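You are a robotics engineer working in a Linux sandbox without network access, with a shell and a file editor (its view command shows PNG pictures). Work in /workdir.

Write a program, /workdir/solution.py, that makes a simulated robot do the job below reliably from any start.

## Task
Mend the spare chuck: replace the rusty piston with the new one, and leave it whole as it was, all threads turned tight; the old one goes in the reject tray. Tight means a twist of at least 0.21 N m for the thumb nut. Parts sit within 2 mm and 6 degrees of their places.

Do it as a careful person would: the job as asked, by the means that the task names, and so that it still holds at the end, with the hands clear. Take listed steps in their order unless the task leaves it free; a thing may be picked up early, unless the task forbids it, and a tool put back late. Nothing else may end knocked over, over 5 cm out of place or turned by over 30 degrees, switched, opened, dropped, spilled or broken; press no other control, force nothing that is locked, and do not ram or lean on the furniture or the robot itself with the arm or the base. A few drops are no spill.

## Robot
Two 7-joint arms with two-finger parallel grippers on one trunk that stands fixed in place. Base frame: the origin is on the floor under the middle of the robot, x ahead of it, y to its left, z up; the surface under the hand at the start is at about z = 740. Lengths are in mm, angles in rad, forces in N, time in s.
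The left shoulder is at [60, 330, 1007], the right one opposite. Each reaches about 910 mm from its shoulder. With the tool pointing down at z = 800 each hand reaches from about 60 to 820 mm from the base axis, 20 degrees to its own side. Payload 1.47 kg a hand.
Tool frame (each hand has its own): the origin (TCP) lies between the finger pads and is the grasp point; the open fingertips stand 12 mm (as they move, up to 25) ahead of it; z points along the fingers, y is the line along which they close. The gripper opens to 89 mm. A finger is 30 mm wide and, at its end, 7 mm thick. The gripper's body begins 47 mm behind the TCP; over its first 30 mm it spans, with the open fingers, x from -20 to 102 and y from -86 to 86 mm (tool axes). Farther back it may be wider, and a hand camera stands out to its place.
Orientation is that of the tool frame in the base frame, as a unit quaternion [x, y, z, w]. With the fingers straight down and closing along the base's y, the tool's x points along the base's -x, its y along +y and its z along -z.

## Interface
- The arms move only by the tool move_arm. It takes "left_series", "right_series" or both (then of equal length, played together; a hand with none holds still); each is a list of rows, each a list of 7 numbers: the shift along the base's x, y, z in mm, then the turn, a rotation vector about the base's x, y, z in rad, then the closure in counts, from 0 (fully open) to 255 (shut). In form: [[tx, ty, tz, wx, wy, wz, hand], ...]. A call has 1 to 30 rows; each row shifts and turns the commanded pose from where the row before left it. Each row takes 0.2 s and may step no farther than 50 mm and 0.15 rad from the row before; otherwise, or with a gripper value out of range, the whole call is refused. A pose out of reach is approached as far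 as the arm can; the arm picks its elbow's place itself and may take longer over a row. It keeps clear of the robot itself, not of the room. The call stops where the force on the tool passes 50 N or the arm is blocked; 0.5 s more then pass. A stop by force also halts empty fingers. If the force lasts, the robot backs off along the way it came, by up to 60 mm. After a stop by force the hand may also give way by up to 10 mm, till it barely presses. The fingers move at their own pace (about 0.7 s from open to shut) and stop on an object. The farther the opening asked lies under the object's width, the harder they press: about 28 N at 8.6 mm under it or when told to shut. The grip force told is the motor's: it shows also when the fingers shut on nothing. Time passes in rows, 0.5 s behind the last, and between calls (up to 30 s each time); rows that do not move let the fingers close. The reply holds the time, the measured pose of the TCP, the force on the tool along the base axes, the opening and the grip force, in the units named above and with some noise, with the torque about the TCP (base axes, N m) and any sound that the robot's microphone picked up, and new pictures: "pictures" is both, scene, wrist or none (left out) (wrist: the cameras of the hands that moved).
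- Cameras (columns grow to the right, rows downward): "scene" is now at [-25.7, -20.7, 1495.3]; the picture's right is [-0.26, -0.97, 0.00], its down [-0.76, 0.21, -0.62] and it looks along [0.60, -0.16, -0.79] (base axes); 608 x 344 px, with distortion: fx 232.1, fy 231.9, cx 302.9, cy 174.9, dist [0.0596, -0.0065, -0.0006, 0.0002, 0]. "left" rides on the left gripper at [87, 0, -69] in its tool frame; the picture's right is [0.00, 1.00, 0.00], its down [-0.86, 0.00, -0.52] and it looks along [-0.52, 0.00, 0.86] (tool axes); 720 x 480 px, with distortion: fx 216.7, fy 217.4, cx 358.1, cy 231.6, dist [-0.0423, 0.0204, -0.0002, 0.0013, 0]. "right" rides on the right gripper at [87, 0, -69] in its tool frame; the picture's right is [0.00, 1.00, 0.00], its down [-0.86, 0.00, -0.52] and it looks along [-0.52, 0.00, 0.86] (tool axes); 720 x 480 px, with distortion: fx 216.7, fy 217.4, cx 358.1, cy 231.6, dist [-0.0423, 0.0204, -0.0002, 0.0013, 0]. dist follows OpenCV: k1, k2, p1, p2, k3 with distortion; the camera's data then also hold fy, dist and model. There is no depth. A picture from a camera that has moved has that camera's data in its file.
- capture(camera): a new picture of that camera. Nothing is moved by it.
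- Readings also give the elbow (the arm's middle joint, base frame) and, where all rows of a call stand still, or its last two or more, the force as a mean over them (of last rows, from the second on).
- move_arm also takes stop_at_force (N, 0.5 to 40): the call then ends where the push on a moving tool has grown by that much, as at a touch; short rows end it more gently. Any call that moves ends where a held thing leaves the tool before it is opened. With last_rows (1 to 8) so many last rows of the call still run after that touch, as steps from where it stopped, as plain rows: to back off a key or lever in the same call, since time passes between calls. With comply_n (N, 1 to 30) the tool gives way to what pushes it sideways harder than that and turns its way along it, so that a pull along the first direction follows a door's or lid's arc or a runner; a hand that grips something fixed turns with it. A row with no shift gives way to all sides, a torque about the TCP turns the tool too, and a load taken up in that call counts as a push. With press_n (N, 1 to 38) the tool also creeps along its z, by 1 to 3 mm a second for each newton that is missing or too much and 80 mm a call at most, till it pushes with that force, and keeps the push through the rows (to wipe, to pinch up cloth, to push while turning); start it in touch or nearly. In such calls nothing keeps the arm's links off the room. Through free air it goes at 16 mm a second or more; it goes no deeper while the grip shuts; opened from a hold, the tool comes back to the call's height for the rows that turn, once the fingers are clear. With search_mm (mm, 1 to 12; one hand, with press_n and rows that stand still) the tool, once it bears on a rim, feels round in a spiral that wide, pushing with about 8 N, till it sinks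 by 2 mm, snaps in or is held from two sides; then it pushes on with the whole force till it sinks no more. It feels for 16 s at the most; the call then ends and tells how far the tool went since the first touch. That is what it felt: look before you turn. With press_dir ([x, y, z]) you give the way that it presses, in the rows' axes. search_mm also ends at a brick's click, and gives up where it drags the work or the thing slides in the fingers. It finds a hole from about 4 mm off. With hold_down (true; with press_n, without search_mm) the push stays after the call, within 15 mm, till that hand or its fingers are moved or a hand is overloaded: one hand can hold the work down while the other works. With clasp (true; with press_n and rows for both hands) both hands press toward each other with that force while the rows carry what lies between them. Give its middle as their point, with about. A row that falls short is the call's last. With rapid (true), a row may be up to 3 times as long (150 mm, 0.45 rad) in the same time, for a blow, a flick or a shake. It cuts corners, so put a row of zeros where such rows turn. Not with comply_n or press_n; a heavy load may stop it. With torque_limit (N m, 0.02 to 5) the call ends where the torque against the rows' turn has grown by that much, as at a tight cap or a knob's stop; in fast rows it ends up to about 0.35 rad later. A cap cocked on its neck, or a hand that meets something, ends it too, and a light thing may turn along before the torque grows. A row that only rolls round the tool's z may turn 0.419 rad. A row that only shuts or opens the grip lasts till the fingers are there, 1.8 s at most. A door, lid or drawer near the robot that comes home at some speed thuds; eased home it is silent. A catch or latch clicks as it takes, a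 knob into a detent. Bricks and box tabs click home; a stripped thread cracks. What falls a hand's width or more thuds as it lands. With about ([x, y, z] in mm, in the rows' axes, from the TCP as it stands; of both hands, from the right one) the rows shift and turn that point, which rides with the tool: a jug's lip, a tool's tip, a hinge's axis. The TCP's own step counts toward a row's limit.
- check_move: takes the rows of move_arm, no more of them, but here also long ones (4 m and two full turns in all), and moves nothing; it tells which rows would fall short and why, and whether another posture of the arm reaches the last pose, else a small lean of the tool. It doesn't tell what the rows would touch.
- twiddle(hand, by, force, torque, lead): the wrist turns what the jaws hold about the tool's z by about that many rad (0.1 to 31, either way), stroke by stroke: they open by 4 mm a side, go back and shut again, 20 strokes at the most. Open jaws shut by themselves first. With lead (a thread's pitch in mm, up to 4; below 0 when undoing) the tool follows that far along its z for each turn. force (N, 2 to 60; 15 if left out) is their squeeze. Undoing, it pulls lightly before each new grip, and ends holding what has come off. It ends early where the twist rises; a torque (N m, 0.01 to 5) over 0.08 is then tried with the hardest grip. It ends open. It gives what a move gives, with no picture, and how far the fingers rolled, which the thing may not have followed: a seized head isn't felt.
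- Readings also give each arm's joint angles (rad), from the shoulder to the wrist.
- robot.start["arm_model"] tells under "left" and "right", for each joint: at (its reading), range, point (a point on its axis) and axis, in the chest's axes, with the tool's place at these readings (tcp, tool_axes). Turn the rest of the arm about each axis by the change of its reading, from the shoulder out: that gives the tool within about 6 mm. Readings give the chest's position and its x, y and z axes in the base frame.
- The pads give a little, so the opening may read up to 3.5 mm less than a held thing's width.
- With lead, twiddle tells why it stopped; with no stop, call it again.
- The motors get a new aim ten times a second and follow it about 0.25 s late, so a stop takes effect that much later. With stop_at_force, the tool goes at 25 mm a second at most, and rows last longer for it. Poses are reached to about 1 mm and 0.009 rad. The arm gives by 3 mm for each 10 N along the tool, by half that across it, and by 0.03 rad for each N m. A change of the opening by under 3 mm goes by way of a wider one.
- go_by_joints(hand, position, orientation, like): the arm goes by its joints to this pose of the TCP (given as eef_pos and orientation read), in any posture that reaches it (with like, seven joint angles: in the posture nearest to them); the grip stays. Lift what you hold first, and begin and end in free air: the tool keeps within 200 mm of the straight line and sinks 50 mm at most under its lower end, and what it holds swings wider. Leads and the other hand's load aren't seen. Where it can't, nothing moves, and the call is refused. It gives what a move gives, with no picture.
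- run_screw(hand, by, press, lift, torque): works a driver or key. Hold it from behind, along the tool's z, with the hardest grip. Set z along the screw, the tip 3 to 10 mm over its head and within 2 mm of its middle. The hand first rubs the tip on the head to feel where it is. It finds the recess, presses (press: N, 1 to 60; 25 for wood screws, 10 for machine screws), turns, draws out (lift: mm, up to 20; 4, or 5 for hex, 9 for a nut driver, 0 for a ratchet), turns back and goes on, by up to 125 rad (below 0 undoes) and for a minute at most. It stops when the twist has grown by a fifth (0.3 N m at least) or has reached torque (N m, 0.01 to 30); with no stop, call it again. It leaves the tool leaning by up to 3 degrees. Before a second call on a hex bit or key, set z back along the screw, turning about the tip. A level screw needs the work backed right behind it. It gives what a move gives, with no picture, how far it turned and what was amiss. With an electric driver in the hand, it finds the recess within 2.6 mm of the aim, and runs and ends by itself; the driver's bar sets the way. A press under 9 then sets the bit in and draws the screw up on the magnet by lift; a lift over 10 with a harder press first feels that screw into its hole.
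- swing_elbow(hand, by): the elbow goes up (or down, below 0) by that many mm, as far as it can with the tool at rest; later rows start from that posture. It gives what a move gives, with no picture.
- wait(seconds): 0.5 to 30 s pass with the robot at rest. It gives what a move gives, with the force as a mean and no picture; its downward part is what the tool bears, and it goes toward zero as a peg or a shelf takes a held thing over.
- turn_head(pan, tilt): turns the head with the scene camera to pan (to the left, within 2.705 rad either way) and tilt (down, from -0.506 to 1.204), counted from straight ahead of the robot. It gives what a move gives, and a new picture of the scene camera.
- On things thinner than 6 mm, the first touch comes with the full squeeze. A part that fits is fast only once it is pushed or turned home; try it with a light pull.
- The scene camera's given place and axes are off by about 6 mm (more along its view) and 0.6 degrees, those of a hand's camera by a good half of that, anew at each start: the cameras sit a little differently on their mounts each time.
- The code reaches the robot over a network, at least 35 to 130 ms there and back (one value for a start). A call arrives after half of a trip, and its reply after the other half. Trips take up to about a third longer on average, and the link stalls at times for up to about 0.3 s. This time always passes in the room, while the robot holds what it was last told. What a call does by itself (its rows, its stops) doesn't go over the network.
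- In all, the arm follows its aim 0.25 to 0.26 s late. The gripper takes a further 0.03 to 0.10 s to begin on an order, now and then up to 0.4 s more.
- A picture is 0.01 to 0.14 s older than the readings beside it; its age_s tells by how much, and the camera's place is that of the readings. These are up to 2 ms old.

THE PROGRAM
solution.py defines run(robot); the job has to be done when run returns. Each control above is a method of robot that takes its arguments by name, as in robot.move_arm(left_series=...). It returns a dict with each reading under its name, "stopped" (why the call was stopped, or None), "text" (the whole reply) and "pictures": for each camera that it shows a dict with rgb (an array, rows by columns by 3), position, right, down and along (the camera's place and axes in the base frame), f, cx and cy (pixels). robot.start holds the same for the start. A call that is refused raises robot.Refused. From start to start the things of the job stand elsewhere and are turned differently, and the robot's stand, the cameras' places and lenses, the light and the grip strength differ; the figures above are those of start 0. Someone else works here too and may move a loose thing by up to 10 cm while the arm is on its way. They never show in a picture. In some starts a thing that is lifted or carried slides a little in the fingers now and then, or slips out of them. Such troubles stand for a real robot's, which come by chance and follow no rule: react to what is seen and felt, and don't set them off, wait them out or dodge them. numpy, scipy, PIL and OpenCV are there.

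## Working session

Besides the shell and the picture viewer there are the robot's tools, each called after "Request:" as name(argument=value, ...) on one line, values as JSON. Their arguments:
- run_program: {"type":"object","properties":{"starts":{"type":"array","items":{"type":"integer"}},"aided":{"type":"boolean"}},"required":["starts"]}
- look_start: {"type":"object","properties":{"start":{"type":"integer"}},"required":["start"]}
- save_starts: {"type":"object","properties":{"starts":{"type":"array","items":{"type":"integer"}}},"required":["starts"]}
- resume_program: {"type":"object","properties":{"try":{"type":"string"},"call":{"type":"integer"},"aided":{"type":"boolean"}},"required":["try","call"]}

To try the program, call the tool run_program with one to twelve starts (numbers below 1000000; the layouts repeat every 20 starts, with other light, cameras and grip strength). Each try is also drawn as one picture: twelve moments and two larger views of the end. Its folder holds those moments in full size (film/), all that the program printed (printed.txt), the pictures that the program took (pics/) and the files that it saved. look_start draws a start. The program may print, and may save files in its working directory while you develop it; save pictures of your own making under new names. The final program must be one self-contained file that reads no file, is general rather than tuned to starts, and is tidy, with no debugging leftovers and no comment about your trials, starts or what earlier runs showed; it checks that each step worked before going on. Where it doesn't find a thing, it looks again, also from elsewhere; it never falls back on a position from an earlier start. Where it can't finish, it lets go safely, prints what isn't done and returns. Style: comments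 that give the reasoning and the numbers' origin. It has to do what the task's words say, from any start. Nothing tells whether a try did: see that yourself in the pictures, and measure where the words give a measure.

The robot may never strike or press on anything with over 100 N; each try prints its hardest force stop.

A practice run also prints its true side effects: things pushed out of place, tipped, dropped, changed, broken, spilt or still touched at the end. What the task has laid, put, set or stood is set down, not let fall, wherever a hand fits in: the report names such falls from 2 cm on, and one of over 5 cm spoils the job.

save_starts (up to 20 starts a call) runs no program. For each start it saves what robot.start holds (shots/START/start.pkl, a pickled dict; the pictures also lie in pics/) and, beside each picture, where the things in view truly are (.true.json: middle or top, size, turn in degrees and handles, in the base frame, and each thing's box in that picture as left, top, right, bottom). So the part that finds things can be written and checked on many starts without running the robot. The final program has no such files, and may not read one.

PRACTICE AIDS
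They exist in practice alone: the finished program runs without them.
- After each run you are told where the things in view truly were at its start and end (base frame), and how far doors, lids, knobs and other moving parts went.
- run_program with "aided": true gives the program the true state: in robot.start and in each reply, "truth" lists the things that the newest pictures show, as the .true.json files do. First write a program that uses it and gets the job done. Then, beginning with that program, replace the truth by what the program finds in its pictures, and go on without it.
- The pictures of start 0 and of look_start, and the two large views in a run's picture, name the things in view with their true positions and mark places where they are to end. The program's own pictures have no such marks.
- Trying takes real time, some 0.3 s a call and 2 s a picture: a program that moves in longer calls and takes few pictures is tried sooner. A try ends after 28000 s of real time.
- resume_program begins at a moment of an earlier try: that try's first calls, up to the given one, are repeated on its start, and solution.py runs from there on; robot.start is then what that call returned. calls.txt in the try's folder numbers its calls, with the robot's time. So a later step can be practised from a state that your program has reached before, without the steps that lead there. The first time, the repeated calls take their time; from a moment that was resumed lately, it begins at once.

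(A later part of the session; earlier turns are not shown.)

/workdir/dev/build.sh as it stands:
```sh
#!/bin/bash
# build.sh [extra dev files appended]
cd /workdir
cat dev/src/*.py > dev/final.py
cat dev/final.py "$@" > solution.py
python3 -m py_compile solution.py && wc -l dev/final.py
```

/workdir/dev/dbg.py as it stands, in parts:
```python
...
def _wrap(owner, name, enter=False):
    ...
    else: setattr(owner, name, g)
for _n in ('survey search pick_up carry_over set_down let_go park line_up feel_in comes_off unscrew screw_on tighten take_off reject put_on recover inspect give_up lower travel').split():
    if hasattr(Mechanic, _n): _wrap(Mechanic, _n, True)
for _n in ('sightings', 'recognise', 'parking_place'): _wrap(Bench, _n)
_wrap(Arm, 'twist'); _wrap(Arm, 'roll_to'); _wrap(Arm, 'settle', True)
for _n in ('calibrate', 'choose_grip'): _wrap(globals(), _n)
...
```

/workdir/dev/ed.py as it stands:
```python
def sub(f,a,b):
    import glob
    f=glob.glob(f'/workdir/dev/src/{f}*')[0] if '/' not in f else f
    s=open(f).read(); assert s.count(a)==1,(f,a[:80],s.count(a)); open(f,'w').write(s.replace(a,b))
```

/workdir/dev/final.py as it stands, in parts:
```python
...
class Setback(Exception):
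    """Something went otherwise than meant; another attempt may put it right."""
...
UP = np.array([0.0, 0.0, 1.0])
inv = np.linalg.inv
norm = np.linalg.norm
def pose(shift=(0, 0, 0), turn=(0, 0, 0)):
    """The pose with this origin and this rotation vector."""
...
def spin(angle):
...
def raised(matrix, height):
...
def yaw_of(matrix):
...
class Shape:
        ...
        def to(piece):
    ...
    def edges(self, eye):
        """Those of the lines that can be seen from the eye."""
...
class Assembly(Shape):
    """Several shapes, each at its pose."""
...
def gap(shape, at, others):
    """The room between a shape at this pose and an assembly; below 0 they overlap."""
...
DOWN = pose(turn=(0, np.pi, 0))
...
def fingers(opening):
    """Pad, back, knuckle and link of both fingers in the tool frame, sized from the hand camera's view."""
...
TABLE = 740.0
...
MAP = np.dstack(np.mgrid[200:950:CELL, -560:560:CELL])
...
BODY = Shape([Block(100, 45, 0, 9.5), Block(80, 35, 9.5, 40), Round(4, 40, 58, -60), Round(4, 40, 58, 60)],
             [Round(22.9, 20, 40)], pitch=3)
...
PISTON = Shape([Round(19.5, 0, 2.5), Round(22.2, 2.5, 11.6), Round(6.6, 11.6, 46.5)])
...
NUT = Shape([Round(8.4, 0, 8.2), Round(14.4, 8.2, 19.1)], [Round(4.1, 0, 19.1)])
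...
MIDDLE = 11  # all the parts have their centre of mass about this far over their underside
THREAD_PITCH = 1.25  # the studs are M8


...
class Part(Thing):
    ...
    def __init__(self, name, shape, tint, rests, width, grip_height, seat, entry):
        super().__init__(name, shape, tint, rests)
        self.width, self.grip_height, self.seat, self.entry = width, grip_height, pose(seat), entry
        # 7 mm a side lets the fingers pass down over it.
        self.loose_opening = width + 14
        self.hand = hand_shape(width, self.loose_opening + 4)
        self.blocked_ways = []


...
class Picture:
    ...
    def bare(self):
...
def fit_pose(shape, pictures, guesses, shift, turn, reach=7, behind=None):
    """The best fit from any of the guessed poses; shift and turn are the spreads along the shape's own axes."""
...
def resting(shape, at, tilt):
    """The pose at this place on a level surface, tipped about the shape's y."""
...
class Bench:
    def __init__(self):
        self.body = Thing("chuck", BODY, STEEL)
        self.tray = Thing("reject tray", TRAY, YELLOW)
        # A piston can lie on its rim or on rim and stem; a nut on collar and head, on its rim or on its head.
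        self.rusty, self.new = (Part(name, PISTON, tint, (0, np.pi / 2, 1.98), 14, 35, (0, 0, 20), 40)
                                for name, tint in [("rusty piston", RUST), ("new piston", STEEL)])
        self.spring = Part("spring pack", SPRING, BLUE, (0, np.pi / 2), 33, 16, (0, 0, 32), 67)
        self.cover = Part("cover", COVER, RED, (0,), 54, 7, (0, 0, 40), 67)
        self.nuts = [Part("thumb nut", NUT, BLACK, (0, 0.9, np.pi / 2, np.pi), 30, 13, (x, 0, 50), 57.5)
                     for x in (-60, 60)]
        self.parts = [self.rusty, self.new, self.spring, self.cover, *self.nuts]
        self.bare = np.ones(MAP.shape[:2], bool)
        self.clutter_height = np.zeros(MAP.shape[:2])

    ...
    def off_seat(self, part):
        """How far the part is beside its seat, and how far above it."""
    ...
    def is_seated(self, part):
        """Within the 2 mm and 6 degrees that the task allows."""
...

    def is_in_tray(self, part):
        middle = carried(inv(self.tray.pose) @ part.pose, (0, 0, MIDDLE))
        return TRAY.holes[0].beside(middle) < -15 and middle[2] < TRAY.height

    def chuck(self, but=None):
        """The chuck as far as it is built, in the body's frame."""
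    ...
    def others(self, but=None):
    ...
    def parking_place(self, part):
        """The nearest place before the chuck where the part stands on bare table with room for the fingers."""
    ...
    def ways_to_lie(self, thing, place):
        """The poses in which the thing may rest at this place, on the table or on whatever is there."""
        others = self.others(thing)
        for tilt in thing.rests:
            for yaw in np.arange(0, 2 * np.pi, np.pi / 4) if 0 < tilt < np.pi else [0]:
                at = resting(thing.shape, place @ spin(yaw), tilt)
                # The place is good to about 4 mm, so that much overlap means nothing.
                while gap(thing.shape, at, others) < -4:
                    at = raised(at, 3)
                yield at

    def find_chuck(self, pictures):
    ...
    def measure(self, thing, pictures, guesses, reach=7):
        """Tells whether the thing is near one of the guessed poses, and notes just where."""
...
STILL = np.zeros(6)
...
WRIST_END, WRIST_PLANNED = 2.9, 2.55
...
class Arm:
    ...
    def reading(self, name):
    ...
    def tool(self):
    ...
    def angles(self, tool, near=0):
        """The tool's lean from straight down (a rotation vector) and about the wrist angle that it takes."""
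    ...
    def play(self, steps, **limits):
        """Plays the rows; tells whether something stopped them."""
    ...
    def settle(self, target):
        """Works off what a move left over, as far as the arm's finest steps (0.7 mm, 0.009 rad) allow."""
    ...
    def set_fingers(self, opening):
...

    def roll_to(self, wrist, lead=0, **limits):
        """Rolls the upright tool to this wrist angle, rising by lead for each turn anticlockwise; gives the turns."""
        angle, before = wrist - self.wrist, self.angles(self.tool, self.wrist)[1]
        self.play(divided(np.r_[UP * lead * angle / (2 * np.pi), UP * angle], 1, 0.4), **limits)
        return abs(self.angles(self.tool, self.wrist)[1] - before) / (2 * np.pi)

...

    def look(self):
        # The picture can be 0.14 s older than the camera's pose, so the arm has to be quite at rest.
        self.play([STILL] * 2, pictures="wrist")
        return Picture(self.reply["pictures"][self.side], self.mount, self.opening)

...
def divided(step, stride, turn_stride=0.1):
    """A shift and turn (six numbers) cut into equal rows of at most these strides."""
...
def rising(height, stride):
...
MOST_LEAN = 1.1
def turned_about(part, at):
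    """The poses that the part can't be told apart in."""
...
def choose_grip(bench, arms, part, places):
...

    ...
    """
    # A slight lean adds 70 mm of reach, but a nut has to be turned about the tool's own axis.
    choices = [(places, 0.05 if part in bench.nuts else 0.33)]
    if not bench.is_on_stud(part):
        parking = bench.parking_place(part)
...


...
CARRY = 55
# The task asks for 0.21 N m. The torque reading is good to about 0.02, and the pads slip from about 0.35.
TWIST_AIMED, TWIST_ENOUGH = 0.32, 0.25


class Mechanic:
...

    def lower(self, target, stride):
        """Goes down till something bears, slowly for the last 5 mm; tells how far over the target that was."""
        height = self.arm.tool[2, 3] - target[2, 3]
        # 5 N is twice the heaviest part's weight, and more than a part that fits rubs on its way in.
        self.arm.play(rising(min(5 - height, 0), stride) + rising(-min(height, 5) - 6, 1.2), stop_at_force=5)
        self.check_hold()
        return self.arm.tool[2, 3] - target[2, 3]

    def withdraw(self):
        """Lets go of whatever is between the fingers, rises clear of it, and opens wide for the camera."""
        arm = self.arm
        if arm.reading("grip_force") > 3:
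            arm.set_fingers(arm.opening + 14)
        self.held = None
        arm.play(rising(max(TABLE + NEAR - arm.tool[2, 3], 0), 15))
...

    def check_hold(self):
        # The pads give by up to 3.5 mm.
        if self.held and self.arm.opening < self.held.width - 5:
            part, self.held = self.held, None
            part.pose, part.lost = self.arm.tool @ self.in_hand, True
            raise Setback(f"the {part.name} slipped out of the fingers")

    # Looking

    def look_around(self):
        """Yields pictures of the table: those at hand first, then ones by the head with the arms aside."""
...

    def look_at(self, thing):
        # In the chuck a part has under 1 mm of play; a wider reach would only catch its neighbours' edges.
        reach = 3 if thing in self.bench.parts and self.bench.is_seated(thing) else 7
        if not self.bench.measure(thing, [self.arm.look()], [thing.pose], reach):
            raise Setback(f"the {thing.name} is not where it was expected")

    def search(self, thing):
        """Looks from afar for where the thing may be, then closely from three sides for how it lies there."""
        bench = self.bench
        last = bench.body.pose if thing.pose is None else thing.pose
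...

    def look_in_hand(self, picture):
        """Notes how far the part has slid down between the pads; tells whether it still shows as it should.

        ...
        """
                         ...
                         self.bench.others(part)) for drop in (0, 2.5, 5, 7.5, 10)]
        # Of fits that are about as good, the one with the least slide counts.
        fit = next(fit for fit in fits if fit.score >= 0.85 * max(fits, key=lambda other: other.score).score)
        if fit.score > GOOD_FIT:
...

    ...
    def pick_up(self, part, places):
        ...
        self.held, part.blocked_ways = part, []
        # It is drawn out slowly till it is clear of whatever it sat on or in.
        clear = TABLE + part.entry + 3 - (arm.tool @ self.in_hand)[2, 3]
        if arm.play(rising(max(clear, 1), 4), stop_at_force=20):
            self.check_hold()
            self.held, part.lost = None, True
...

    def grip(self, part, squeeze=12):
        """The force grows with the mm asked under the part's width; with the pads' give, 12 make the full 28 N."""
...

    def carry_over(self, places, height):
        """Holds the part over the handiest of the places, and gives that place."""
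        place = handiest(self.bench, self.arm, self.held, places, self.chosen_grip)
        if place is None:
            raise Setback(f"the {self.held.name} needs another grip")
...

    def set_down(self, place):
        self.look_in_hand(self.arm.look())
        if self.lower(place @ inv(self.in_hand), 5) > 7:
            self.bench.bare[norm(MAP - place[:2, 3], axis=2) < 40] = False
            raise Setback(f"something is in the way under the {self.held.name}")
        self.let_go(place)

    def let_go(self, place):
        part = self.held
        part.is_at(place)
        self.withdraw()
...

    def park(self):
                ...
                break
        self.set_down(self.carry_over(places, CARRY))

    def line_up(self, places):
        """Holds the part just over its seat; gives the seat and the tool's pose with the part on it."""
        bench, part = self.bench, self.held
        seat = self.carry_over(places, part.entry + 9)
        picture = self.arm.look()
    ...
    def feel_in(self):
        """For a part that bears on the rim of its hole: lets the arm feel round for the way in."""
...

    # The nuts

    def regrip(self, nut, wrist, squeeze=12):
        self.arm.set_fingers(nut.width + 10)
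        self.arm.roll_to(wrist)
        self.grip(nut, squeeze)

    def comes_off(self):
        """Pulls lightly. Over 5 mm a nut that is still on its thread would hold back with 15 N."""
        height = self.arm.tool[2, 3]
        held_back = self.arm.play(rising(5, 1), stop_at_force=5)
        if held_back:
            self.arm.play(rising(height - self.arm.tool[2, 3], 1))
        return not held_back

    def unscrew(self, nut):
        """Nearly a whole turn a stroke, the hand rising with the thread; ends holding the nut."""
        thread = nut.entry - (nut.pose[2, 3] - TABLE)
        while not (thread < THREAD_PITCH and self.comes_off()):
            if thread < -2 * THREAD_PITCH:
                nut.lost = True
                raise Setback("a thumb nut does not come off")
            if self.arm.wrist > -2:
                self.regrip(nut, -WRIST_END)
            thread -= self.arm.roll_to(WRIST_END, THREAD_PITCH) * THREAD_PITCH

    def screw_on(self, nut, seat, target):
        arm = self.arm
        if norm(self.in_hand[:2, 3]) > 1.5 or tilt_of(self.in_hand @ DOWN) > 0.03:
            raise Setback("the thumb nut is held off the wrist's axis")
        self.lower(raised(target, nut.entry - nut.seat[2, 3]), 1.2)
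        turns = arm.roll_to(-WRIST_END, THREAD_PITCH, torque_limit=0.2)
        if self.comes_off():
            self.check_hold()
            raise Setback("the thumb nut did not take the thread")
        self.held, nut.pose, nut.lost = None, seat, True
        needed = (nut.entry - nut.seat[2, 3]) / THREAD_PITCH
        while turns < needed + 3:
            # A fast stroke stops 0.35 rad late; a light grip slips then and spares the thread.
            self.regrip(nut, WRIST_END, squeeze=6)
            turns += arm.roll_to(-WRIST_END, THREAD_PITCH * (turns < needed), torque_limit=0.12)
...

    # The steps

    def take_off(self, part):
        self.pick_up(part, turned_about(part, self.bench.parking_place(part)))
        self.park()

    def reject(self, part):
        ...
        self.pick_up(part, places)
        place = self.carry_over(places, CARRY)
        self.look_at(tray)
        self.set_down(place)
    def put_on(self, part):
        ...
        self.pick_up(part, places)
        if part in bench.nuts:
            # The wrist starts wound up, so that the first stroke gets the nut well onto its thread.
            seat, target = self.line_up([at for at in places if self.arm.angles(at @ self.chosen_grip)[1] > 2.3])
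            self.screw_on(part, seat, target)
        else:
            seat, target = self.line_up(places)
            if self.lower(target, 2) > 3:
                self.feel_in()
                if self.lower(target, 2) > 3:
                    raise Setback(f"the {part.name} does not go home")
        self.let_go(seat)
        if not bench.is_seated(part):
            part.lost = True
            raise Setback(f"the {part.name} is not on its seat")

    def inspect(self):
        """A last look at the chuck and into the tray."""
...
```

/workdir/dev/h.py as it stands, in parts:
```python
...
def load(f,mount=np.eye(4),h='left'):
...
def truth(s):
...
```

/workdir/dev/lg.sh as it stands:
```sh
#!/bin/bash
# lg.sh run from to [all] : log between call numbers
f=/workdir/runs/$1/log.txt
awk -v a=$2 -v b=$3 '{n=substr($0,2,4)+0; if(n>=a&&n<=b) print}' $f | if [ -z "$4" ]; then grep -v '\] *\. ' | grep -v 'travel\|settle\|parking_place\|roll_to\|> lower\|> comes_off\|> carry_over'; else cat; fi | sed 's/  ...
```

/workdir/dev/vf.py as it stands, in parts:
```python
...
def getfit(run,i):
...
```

```bash
cd /workdir && W=260 dev/lg.sh 012_start5 395 404 all | grep -v 'travel\|parking\|settle\|roll_to' ; W=260 dev/lg.sh 012_start5 349 353 all | grep ' \. ';  W=260 dev/lg.sh 012_start5 273 277 all | grep ' \. '; dev/lg.sh 012_start5 277 296; grep -n "IN HAND new" runs/012_start5/log.txt | cut -c1-120; python3 dev/vf.py 012_start5 113 114 115 116 118 68 70
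```

```text
[ 395 648.1] . l 15 [-19. -3.45 -7.7 0.27 -1.05 -1.19] -> [446.4, -55.8, 852.1] F [0.2, 0.1, 0.9] M [-0.04, -0.03, 0.02] op 88.9 0.0 J7 1.932 
[ 396 649.1] . l 2 [0. 0. 0. 0. 0. 0.] {'pictures': 'wrist'} -> [446.2, -55.9, 851.8] F [-0.05, 0.05, 0.12] M [0.02, -0.02, -0.02] op 88.9 0.0 J7 1.932 
[ 396 649.1] FIT114 NUT 1 [pic84] 1 score 0.56 (473.1,-48.6,754.3 tilt 90.6 yaw 7.1) moved [ 0.91 -0.74 0.64] | thumb nut err [-0.1 0.1 -0.8] tilt 90
[ 397 650.3] . l 1 [0. 0. 0. 0. 0. 0.] -> [446.2, -55.9, 851.8] F [0.07, 0.05, 0.08] M [0.01, -0.01, 0.04] op 43.5 0.0 J7 1.932 
[ 398 651.1] . l 1 [-0.89 0.32 0. 0. 0. 0.01] -> [445.1, -56.2, 851.7] F [0.8, 0.3, 0.2] M [-0.04, 0.02, 0.01] op 43.5 0.1 J7 1.932 
[ 399 655.1] . l 17 [ 0. 0. -84.62 0. 0. 0. ] {'stop_at_force': 5} -> [445.3, -54.9, 767.1] F [0.4, -0.6, 0.3] M [0.03, 0.0, 0.02] op 43.5 0.1 J7 2.051 
[ 400 655.8] . l 1 [ 0.01 -0.48 -0.01 -0. 0. -0. ] -> [445.0, -55.8, 766.7] F [-0.3, -0.2, 0.1] M [-0.01, -0.02, 0.02] op 43.5 0.1 J7 2.049 
[ 401 656.8] . l 1 [0. 0. 0. 0. 0. 0.] -> [445.0, -55.8, 766.6] F [0.03, -0.02, 0.06] M [-0.02, 0.0, 0.01] op 30.0 27.8 J7 2.049 
[ 402 657.8] . l 2 [0. 0. 0. 0. 0. 0.] {'pictures': 'wrist'} -> [445.0, -55.8, 766.6] F [-0.15, -0.14, -0.09] M [-0.01, 0.0, -0.02] op 30.0 28.1 J7 2.049 
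[ 402 657.8] FIT115 NUT 1 [pic85] 1 score 0.44 (472.9,-49.1,754.4 tilt 90.6 yaw 7.1) moved [-0.01 0.45 0.36] | thumb nut err [-0.4 -0.4 -0.7] tilt 90
[ 403 660.0] . l 12 [ 0. 0. 46.14 0. 0. 0. ] {'stop_at_force': 20} -> [445.5, -56.3, 792.9] F [-0.5, 0.0, 0.4] M [0.01, 0.02, 0.01] op 17.8 0.2 J7 2.009 stopped in row 9 (left hand): the held thing left the tool; the commanded pose is now the measured one 
[ 403 660.0] SETBACK the thumb nut slipped out of the fingers
[ 403 660.0] > recover 
[ 404 661.4] . l 4 [ 0. 0. 59.1 0. 0. 0. ] -> [446.8, -55.6, 853.1] F [0.4, -0.1, 0.2] M [0.02, 0.02, 0.02] op 17.8 0.0 J7 1.913 
[ 349 608.9] . l 1 [ 0.05 0.53 -0.14 0. -0. 0. ] -> [489.7, -48.2, 769.2] F [0.7, 0.1, 0.4] M [0.02, -0.03, 0.01] op 44.0 0.0 J7 1.696 
[ 350 609.8] . l 1 [0. 0. 0. 0. 0. 0.] -> [489.7, -48.2, 769.4] F [-0.32, 0.05, -0.04] M [-0.01, -0.02, -0.01] op 29.5 27.7 J7 1.705 
[ 351 610.8] . l 2 [0. 0. 0. 0. 0. 0.] {'pictures': 'wrist'} -> [489.7, -48.2, 769.4] F [0.05, -0.07, 0.35] M [0.02, 0.0, 0.0] op 29.5 28.5 J7 1.705 
[ 352 614.0] . l 16 [ 0. 0. 60.5 0. 0. 0. ] {'stop_at_force': 20} -> [489.6, -48.3, 814.0] F [-0.9, -1.4, 0.0] M [0.02, -0.01, 0.0] op 18.2 0.0 J7 1.745 stopped in row 14 (left hand): the held thing left the tool; the commanded pose is now the measured one 
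[ 353 615.2] . l 3 [ 0. 0. 38. 0. 0. 0.] -> [488.9, -48.2, 851.3] F [-0.3, 0.0, -0.3] M [0.0, 0.01, 0.01] op 18.2 0.0 J7 1.78 
[ 273 492.2] . l 1 [ 0. 0.32 -0.14 0. -0. 0. ] -> [412.4, -0.6, 764.6] F [-0.5, 0.8, 0.5] M [-0.01, -0.01, -0.02] op 67.7 0.0 J7 1.813 
[ 274 493.4] . l 1 [0. 0. 0. 0. 0. 0.] -> [412.2, -0.6, 764.5] F [-0.22, -0.1, 0.06] M [-0.55, -0.24, 0.05] op 54.2 28.1 J7 1.813 
[ 275 494.3] . l 2 [0. 0. 0. 0. 0. 0.] {'pictures': 'wrist'} -> [412.3, -0.7, 764.5] F [0.01, 0.05, 0.41] M [-0.13, 0.12, -0.04] op 54.2 27.5 J7 1.812 
[ 276 497.3] . l 18 [ 0. 0. 70. 0. 0. 0.] {'stop_at_force': 20} -> [411.3, -1.1, 804.1] F [0.4, -0.7, 0.3] M [-0.03, 0.01, 0.0] op 41.7 0.0 J7 1.871 stopped in row 12 (left hand): the held thing left the tool; the commanded pose is now the measured one 
[ 277 498.6] . l 4 [ 0. 0. 47.9 0. 0. 0. ] -> [411.3, -0.7, 851.2] F [0.2, 0.1, 1.0] M [0.02, -0.01, 0.0] op 41.7 0.0 J7 1.95 
[ 278 499.8] > search cover
[ 284 511.9] < sightings cover [pic61,pic62,pic63] = [(415.0,0.0,740.0 tilt 0.0 yaw 90.0),(892.5,-282.5,740.0 tilt 0.0 yaw 115.0)] 
[ 290 522.8] < sightings cover [pic64,pic65,pic66] = [(417.5,0.0,740.0 tilt 0.0 yaw 90.0),(947.5,-352.5,740.0 tilt 0.0 yaw 0.0),(842.5,-362.5,740.0 tilt 0.0 yaw 10.0)] 
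[ 290 522.8] FIT86 COVER 1 [pic64,pic65,pic66] 1 score 0.61 (418.3,0.0,740.9 tilt 0.6 yaw 92.2) moved [ 0. -0.76 0.85] | chuck cov err [0.1 0. 1.2] tilt 0
[ 290 522.8] FIT87 COVER 1 [pic64,pic65,pic66] 1 score 0.60 (418.4,-0.4,740.0 tilt 0.0 yaw 92.2) moved [-0.38 -0.12 0. ] | chuck cov err [ 0.4 -0.4 0.3] tilt 0
[ 290 522.8] < recognise cover [pic64,pic65,pic66] (415.0,0.0,740.0 tilt 0.0 yaw 90.0) = True 
[ 290 522.8] > put_on cover
[ 290 522.8] > pick_up cover [(610.5,-0.8,780.0 tilt 0.0 yaw 89.9),(610.5,-0.8,780.0 tilt 0.0 yaw -90.1)]
[ 290 522.8] < choose_grip [left,right] cover [(610.5,-0.8,780.0 tilt 0.0 yaw 89.9),(610.5,-0.8,780.0 tilt 0.0 yaw -90.1)] = [left,(418.4,-0.4,740.0 tilt 0.0 yaw -87.8),(-0.0,0.0,24.2 tilt 180.0 yaw 1
[ 292 526.4] FIT88 COVER 1 [pic67] 1 score 0.59 (418.7,0.0,740.0 tilt 0.0 yaw -87.8) moved [-0.37 0.32 0. ] | chuck cov err [0.7 0. 0.3] tilt 0
457:[ 232  430.1]     IN HAND new piston ['68:0.45', '69:0.23', '70:0.57', '71:0.58', '72:0.42'] (0.8,-0.5,-48.6 tilt 0.
113 [464.67 -51.49 755.16] 90.6 | truth thumb nut [464.0, -51.0, 755.0] 90 [734.0, 776.0]
114 [463.88 -50.92 754.24] 90.6 | truth thumb nut [464.0, -51.0, 755.0] 90 [734.0, 776.0]
115 [463.63 -51.44 754.25] 90.6 | truth thumb nut [464.0, -51.0, 755.0] 90 [734.0, 776.0]
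116 [473.2  -52.13 752.16] 52.7 | truth thumb nut [473.0, -52.0, 752.0] 50 [731.0, 774.0]
118 [472.72 -53.01 751.02] 52.7 | truth thumb nut [473.0, -53.0, 752.0] 51 [731.0, 774.0]
68 [607.43  -1.43 814.29] 0.3 | truth new piston [606.0, -1.0, 815.0] 0 [792.0, 839.0]
70 [607.44  -1.43 806.83] 0.3 | truth new piston [606.0, -1.0, 815.0] 0 [792.0, 839.0]
```

View /workdir/pics/a.png

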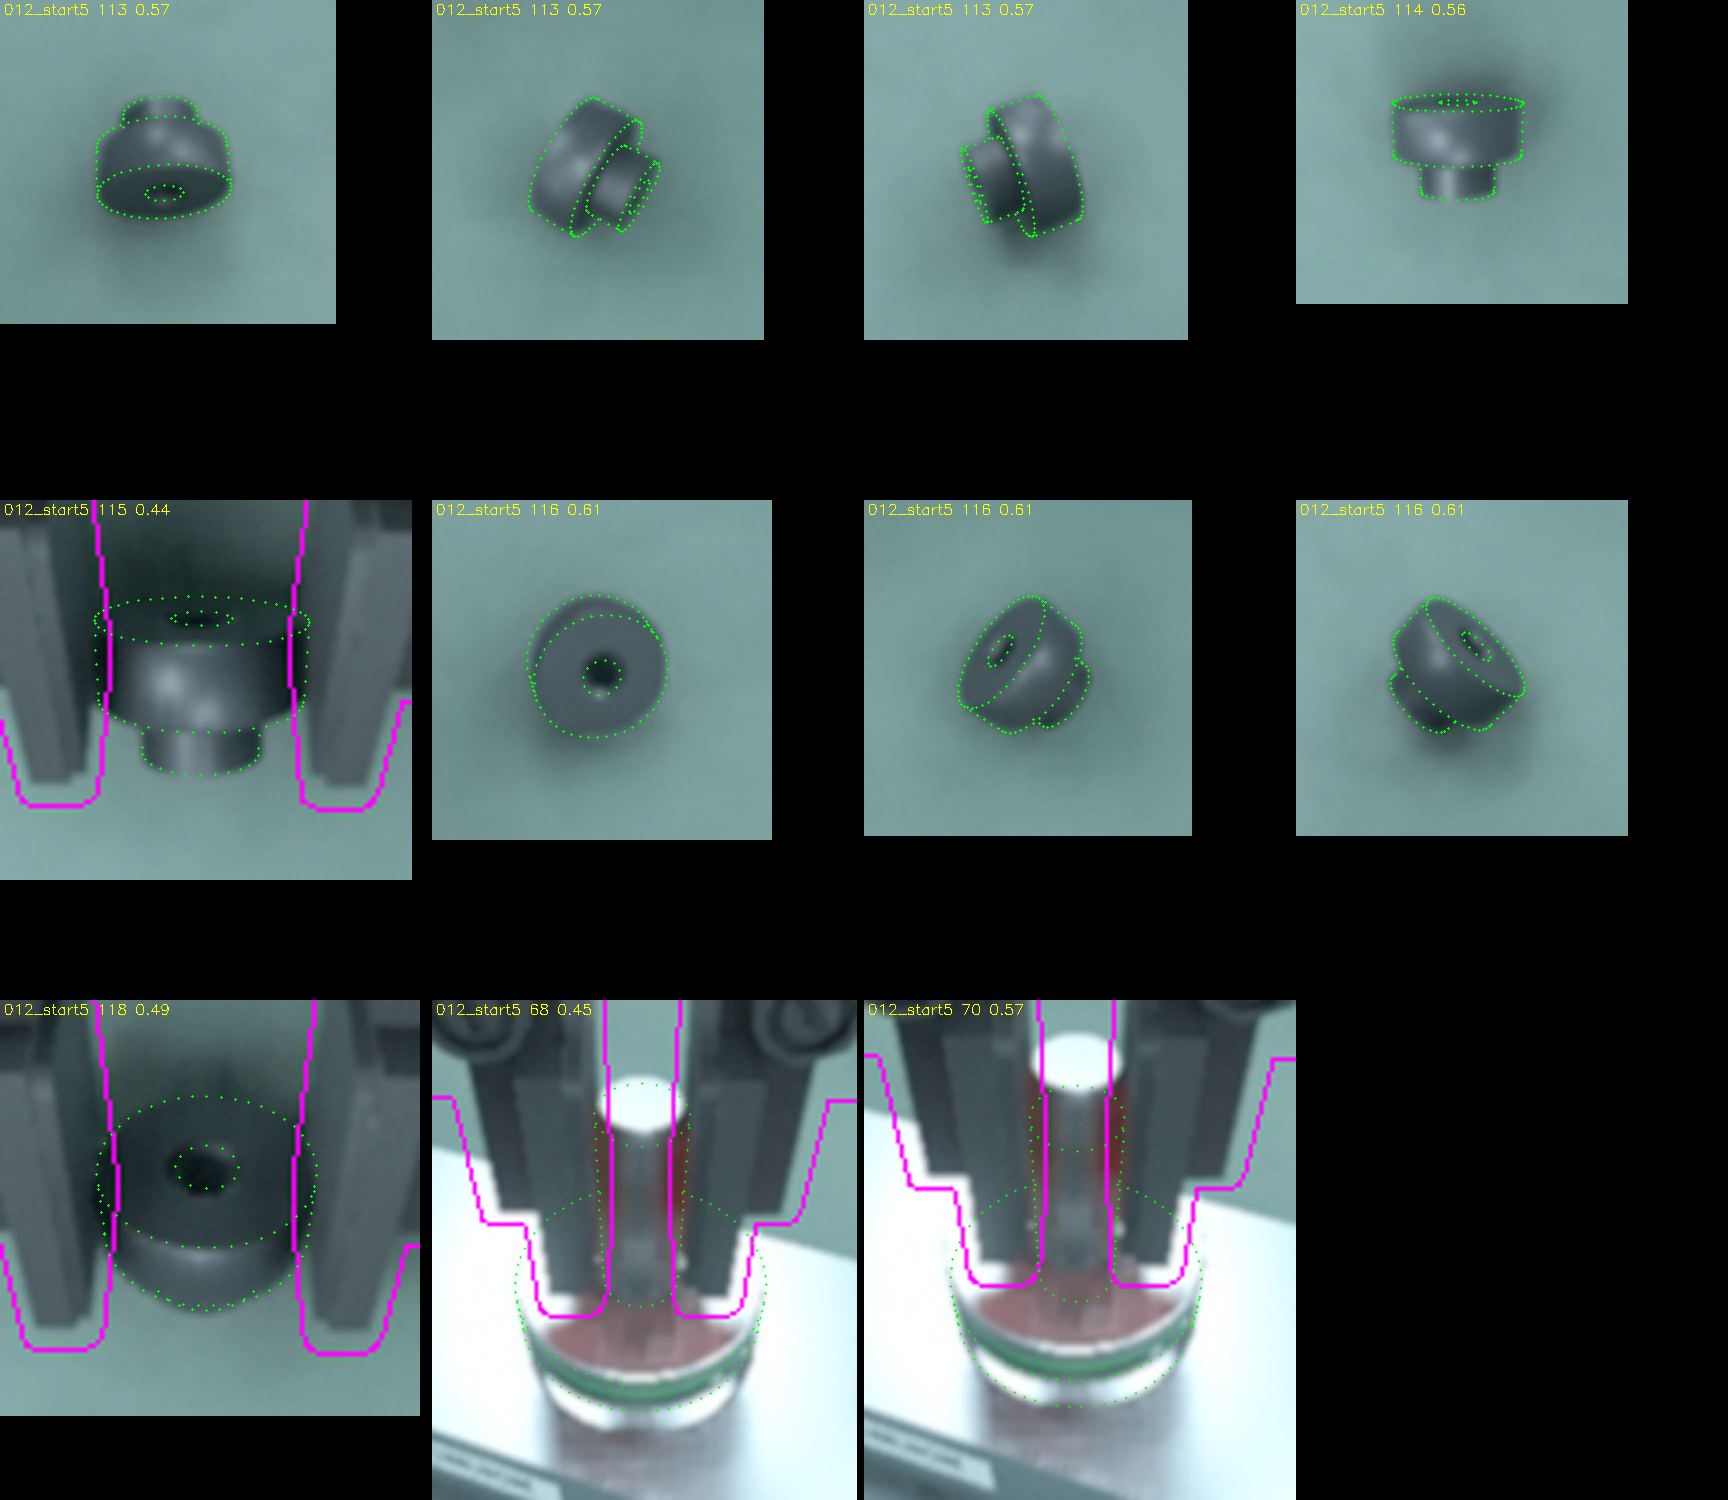

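```bash
cd /workdir && cat > dev/t23.py <<'EOF'
import sys; sys.argv=['x']
exec(open('dev/vf.py').read().split("if __name__")[0])
for s in range(6):
    run=f'runs/012_start{s}'; F=pickle.load(open(run+'/fits.pkl','rb'))
    for i,f in enumerate(F):
        if f['members'][0][0]=='PISTON' and abs(f['guess'][2,3]-760)<.01 and len(f['pics'])==1:
            f,sh,Ps=getfit(run,i); c=truth(s)['chuck cover']; B=Assembly([(BODY,pose((c[0],c[1],740))@spin(np.pi/2))])
            print(s,i,round(Ps[0].opening),f['guess'][:2,3]-c[:2],end=' ')
            for r in (7,3,2,1.5):
                g=fit_pose(sh,Ps,[f['guess']],(3,3,0),(0,0,0),r,B); print('|',round(g.score,2),(g.pose[:2,3]-c[:2]).round(1),end=' ')
            print()
EOF
python3 dev/t23.py
```

```text
0 41 89 [0.29 0.33] | 0.53 [ 0.5 -1.3] | 0.52 [ 0.5 -1.3] | 0.52 [ 0.6 -1.1] | 0.46 [ 0.4 -0.4] 
0 42 14 [ 0.46 -1.37] | 0.48 [ 1.2 -0. ] | 0.46 [ 0.5 -0.3] | 0.45 [ 0.5 -0.3] | 0.43 [ 0.5 -0.4] 
0 58 89 [0.04 0.58] | 0.51 [0.3 3. ] | 0.51 [0.2 2.8] | 0.49 [0.3 2.2] | 0.38 [0.3 0.9] 
1 50 89 [0.25 0.18] | 0.37 [ 0.8 -0.7] | 0.45 [0.4 1.2] | 0.43 [0.4 1. ] | 0.42 [0.4 1. ] 
1 51 14 [0.26 1.87] | 0.63 [1.2 0.9] | 0.64 [1.2 0.9] | 0.63 [0.9 0.9] | 0.55 [0.7 1.1] 
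1 74 89 [0.27 0.03] | 0.6 [ 0.6 -0.1] | 0.6 [ 0.6 -0.1] | 0.6 [ 0.6 -0.1] | 0.6 [ 0.5 -0.1] 
2 41 89 [-0.64 -0.07] | 0.4 [-1.2 -1.3] | 0.45 [-1.6  0.5] | 0.45 [-1.6  0.5] | 0.31 [-1.1  0.4] 
2 42 14 [-1.6   0.48] | 0.52 [-1.6  0.4] | 0.53 [-1.7  0.5] | 0.51 [-1.9  0.5] | 0.54 [-1.7  0.4] 
2 58 89 [-0.84 -0.09] | 0.6 [-0.6  0.1] | 0.6 [-0.6  0.1] | 0.6 [-0.6  0.1] | 0.6 [-0.6  0.1] 
3 41 89 [ 0.02 -0.89] | 0.43 [-0.3 -2. ] | 0.43 [-0.3 -1.9] | 0.41 [-0.6 -0.2] | 0.38 [-0.5 -0.4] 
3 42 14 [-0.67 -0.16] | 0.56 [-0.4  0.2] | 0.56 [-0.4  0.2] | 0.55 [-0.5  0.2] | 0.54 [-0.6  0. ] 
3 58 89 [-0.   -0.67] | 0.54 [ 0.1 -2.2] | 0.57 [ 0.  -1.1] | 0.57 [ 0.  -1.1] | 0.57 [ 0.  -1.1] 
4 54 89 [0.69 0.04] | 0.49 [1.6 1.2] | 0.4 [ 1.8 -0.7] | 0.36 [ 1.5 -0.8] | 0.24 [ 0.6 -0.3] 
4 55 14 [ 1.81 -0.66] | 0.58 [2.  0.7] | 0.59 [2.  0.7] | 0.55 [2.  0.4] | 0.36 [ 1.8 -0.5] 
4 74 89 [0.83 0.42] | 0.61 [1.3 0.2] | 0.61 [1.3 0.3] | 0.61 [1.2 0.3] | 0.6 [1.2 0.3] 
5 52 89 [-0.21  0.2 ] | 0.48 [-1.2  0.9] | 0.49 [-1.2  0.9] | 0.41 [-0.   0.6] | 0.42 [-0.1  0.5] 
5 53 14 [-1.16  0.92] | 0.57 [-0.   0.4] | 0.57 [-0.   0.4] | 0.55 [-0.2  0.4] | 0.36 [-1.1  0.8] 
5 74 89 [0.12 0.8 ] | 0.53 [2.  0.6] | 0.57 [1.  0.2] | 0.57 [1.  0.2] | 0.55 [0.8 0.4] 
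```

```bash
cd /workdir && cat > /tmp/e4.py <<'EOF'
import sys; sys.path.insert(0,'dev')
from ed import sub
def between(f,a,b,new):
    import glob
    f=glob.glob(f'dev/src/{f}*')[0]; s=open(f).read(); i=s.index(a); j=s.index(b,i); open(f,'w').write(s[:i]+new+s[j:])
open('dev/ed.py','a').write('''
def between(f,a,b,new):
    import glob
    f=glob.glob(f'/workdir/dev/src/{f}*')[0]; s=open(f).read(); i=s.index(a); j=s.index(b,i); open(f,'w').write(s[:i]+new+s[j:])
''')
between('40','    def roll_to','    def look(self)','''    def roll_to(self, wrist, rise=0, **limits):
        """Rolls the upright tool to this wrist angle while it rises; tells by how many turns it rolled."""
        before = self.angles(self.tool, self.wrist)[1]
        self.play(divided(np.r_[UP * rise, UP * (wrist - self.wrist)], 1, 0.4), **limits)
        return abs(self.angles(self.tool, self.wrist)[1] - before) / (2 * np.pi)

''')
sub('30','''                at = resting(thing.shape, place @ spin(yaw), tilt)
                # The place is good to about 4 mm, so that much overlap means nothing.
                while gap(thing.shape, at, others) < -4:
                    at = raised(at, 3)
                yield at
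''','''                at, height = resting(thing.shape, place @ spin(yaw), tilt), 70
                # It is let down from over the chuck. The place is good to about 4 mm, so less overlap means nothing.
                while height > -3.5 and (room := gap(thing.shape, raised(at, height), others) + 3.5) > 0:
                    height -= max(room, 1)
                yield raised(at, max(height + 3.5, 0))
''')
sub('30','''    def is_in_tray(self, part):''','''    def is_parked(self, part):
        return part.pose[2, 3] == TABLE and gap(part.shape, part.pose, self.others(part)) > 30

    def is_in_tray(self, part):''')
sub('18','''        self.blocked_ways = []
''','''        # A slight lean of the tool adds 70 mm of reach, but a nut has to be turned about the tool's own axis.
        self.most_lean = 0.03 if shape is NUT else 0.33
        self.blocked_ways = []
''')
sub('50','''    # A slight lean adds 70 mm of reach, but a nut has to be turned about the tool's own axis.
    choices = [(places, 0.05 if part in bench.nuts else 0.33)]
''','''    choices = [(places, part.most_lean)]
''')
between('60','    def lower(self','    def withdraw','''    def lower(self, target, stride):
        """Goes down till something bears, slowly for the last 5 mm; tells how far over the target that was."""
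        before, height = np.inf, self.arm.tool[2, 3] - target[2, 3]
        # A jolt can stop the hand in free air, so a stop far over the target counts only if it comes twice.
        while before - height > 1.5:
            # 5 N is twice the heaviest part's weight, and more than a part that fits rubs on its way in.
            self.arm.play(rising(min(5 - height, 0), stride) + rising(-min(height, 5) - 10, 1.2), stop_at_force=5)
            self.check_hold()
            before, height = height, self.arm.tool[2, 3] - target[2, 3]
            if height < 2:
                break
        return height

''')
between('60','    def check_hold','    # Looking','''    def check_hold(self):
        """A grip gone slack is given time to close; the pads give by 3.5 mm at most, so more means they are empty."""
        if self.held and self.arm.reading("grip_force") < 15:
            self.arm.play([STILL] * 4)
            if self.arm.opening < self.held.width - 5 and self.arm.reading("grip_force") < 5:
                part, self.held = self.held, None
                part.pose, part.lost = self.arm.tool @ self.in_hand, True
                raise Setback(f"the {part.name} slipped out of the fingers")

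''')
between('60','    def look_at(self','    def search','''    def look_at(self, thing):
        seated = thing in self.bench.parts and self.bench.is_seated(thing)
        if seated and thing.shape is PISTON:
            return  # Little of it shows in the bore, which holds it to 1 mm; it is checked by touch alone.
        # In the chuck a part has little play, and a wide reach would only catch its neighbours' edges.
        if not self.bench.measure(thing, [self.arm.look()], [thing.pose], reach=3 if seated else 7):
            raise Setback(f"the {thing.name} is not where it was expected")

''')
sub('60',"fit.score >= 0.85 * max","fit.score >= 0.7 * max")
sub('60','''        # Of fits that are about as good, the one with the least slide counts.
''','''        # Edges behind the part can feign a slide, so of fits that are about as good the least slide counts.
''')
sub('60','''        # It is drawn out slowly till it is clear of whatever it sat on or in.
        clear = TABLE + part.entry + 3 - (arm.tool @ self.in_hand)[2, 3]
        if arm.play(rising(max(clear, 1), 4), stop_at_force=20):
''','''        # From the chuck it is drawn off slowly, with a feel for any snag.
        clear = TABLE + part.entry + 3 - (arm.tool @ self.in_hand)[2, 3]
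        if part.pose[2, 3] > TABLE + 15 and arm.play(rising(max(clear, 0), 4), stop_at_force=20):
''')
sub('60','''    def carry_over(self, places, height):
''','''    def carry_over(self, places, height, most_lean):
''')
sub('60',"self.held, places, self.chosen_grip)\n        if place is None","self.held, places, self.chosen_grip, most_lean)\n        if place is None")
sub('60',"self.set_down(self.carry_over(places, CARRY))","self.set_down(self.carry_over(places, CARRY, MOST_LEAN))")
sub('60',"self.carry_over(places, part.entry + 9)","self.carry_over(places, part.entry + 9, part.most_lean)")
sub('60',"place = self.carry_over(places, CARRY)\n","place = self.carry_over(places, CARRY, part.most_lean)\n")
between('60','    def set_down','    def let_go','''    def set_down(self, place):
        # A part that has shifted in the fingers in some unknown way may touch down early.
        leeway = 7 if self.look_in_hand(self.arm.look()) else 30
        if self.lower(place @ inv(self.in_hand), 5) > leeway:
            self.bench.bare[norm(MAP - place[:2, 3], axis=2) < 40] = False
            raise Setback(f"something is in the way under the {self.held.name}")
        self.let_go(self.held, place)

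''')
sub('60','''    def let_go(self, place):
        part = self.held
''','''    def let_go(self, part, place):
''')
between('60','    # The nuts','    # The steps','''    # The nuts

    def regrip(self, nut, wrist, over_seat, squeeze=12):
        """Lets go, winds the wrist back and grips again, at the height that the nut has got to."""
        height = TABLE + nut.seat[2, 3] + over_seat + self.chosen_grip[2, 3]
        self.arm.set_fingers(nut.width + 10)
        self.arm.roll_to(wrist, height - self.arm.tool[2, 3])
        self.grip(nut, squeeze)

    def comes_off(self):
        """Pulls lightly. The arm gives 3 mm for 10 N, so a nut on its thread stops it well within 7 mm."""
        return not self.arm.play(rising(7, 1), stop_at_force=5)

    def unscrew(self, nut):
        """Nearly a whole turn a stroke, the hand rising with the thread; ends holding the nut."""
        over_seat = self.bench.off_seat(nut)[1]
        while over_seat < THREAD_LENGTH - THREAD_PITCH or not self.comes_off():
            if over_seat > 2 * THREAD_LENGTH:
                nut.lost = True
                raise Setback("a thumb nut does not come off")
            self.regrip(nut, -WRIST_END, np.clip(over_seat, 0, THREAD_LENGTH))
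            over_seat += self.arm.roll_to(WRIST_END, STROKE_LEAD) * THREAD_PITCH

    def start_thread(self, nut, target):
        """Sets the nut on its stud and gives it half a turn about its own axis, wherever that is in the fingers."""
        arm = self.arm
        self.lower(raised(target, THREAD_LENGTH), 1.2)
        arm.play(divided(-np.r_[UP * THREAD_PITCH / 2, UP * np.pi], 1, 0.14), torque_limit=0.2,
                 about=(arm.tool[:3, :3] @ self.in_hand[:3, 3]).tolist())
        loose = self.comes_off()
        self.check_hold()
        if loose:
            raise Setback("the thumb nut did not take the thread")

    def screw_down(self, nut, seat):
        arm = self.arm
        self.held, nut.pose, nut.lost = None, seat, True
        over_seat = THREAD_LENGTH - THREAD_PITCH / 2
        arm.set_fingers(nut.width + 10)
        arm.settle(pose(seat[:3, 3] + UP * (over_seat + self.chosen_grip[2, 3])) @ spin(yaw_of(arm.tool @ DOWN)) @ DOWN)
        for _ in range(12):
            # A fast stroke stops 0.35 rad late; a light grip slips then and spares the thread.
            self.regrip(nut, WRIST_END, max(over_seat, 0), squeeze=6)
            over_seat -= arm.roll_to(-WRIST_END, -np.clip(over_seat, 0, STROKE_LEAD), torque_limit=0.12) * THREAD_PITCH
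            if (arm.reply["stopped"] or over_seat < 0) and self.tighten(nut, max(over_seat, 0)):
                if over_seat > THREAD_PITCH:
                    raise Setback("the thumb nut binds before it is down")
                return
        raise Setback("the thumb nut does not get tight")

    def tighten(self, nut, over_seat):
        """Turns on in small steps with the full grip, reading the twist after each; tells whether it was enough.

        The pads get their best purchase every 0.52 rad, which the steps cover three times. The second
        highest reading counts, so that no single stray one decides.
        """
        self.regrip(nut, 1, over_seat)
        twists = [0, 0]
        while sorted(twists)[-2] < TWIST_AIMED and len(twists) < 22:
            self.arm.play(divided(np.r_[0, 0, 0, -0.08 * UP], 1, 0.03))
            twists.append(self.arm.reading("moment")[2])
        return sorted(twists)[-2] >= TWIST_ENOUGH

''')
sub('60','''# The task asks for 0.21 N m. The torque reading is good to about 0.02, and the pads slip from about 0.35.
TWIST_AIMED, TWIST_ENOUGH = 0.32, 0.25
''','''# The task asks for 0.21 N m. The torque reading scatters by 0.025, and the pads slip at about 0.4.
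TWIST_AIMED, TWIST_ENOUGH = 0.33, 0.27
STROKE_LEAD = THREAD_PITCH * WRIST_END / np.pi
''')
sub('18',"THREAD_PITCH = 1.25  # the studs are M8\n","THREAD_PITCH, THREAD_LENGTH = 1.25, 7.5  # the studs are M8 and stand this far out of the cover\n")
sub('30',"(x, 0, 50), 57.5)","(x, 0, 50), 58)")
sub('60','''        self.pick_up(part, turned_about(part, self.bench.parking_place(part)))
        self.park()
''','''        if not self.bench.is_parked(part):
            self.pick_up(part, turned_about(part, self.bench.parking_place(part)))
            self.park()
''')
between('60','        if part in bench.nuts:\n            # The wrist','    def inspect','''        if part in bench.nuts:
            # The wrist starts wound up far enough for the first half turn.
            seat, target = self.line_up([at for at in places if self.arm.angles(at @ self.chosen_grip)[1] > 0.7])
            self.start_thread(part, target)
            self.screw_down(part, seat)
        else:
            seat, target = self.line_up(places)
            if self.lower(target, 2) > 3:
                self.feel_in()
                if self.lower(target, 2) > 3:
                    raise Setback(f"the {part.name} does not go home")
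        self.let_go(part, seat)

''')
sub('dev/dbg.py',"_wrap(Arm, 'twist'); ","")
sub('dev/dbg.py',"unscrew screw_on","unscrew start_thread screw_down")
EOF
python3 /tmp/e4.py && dev/build.sh dev/dbg.py
```

```text
1316 dev/final.py
```

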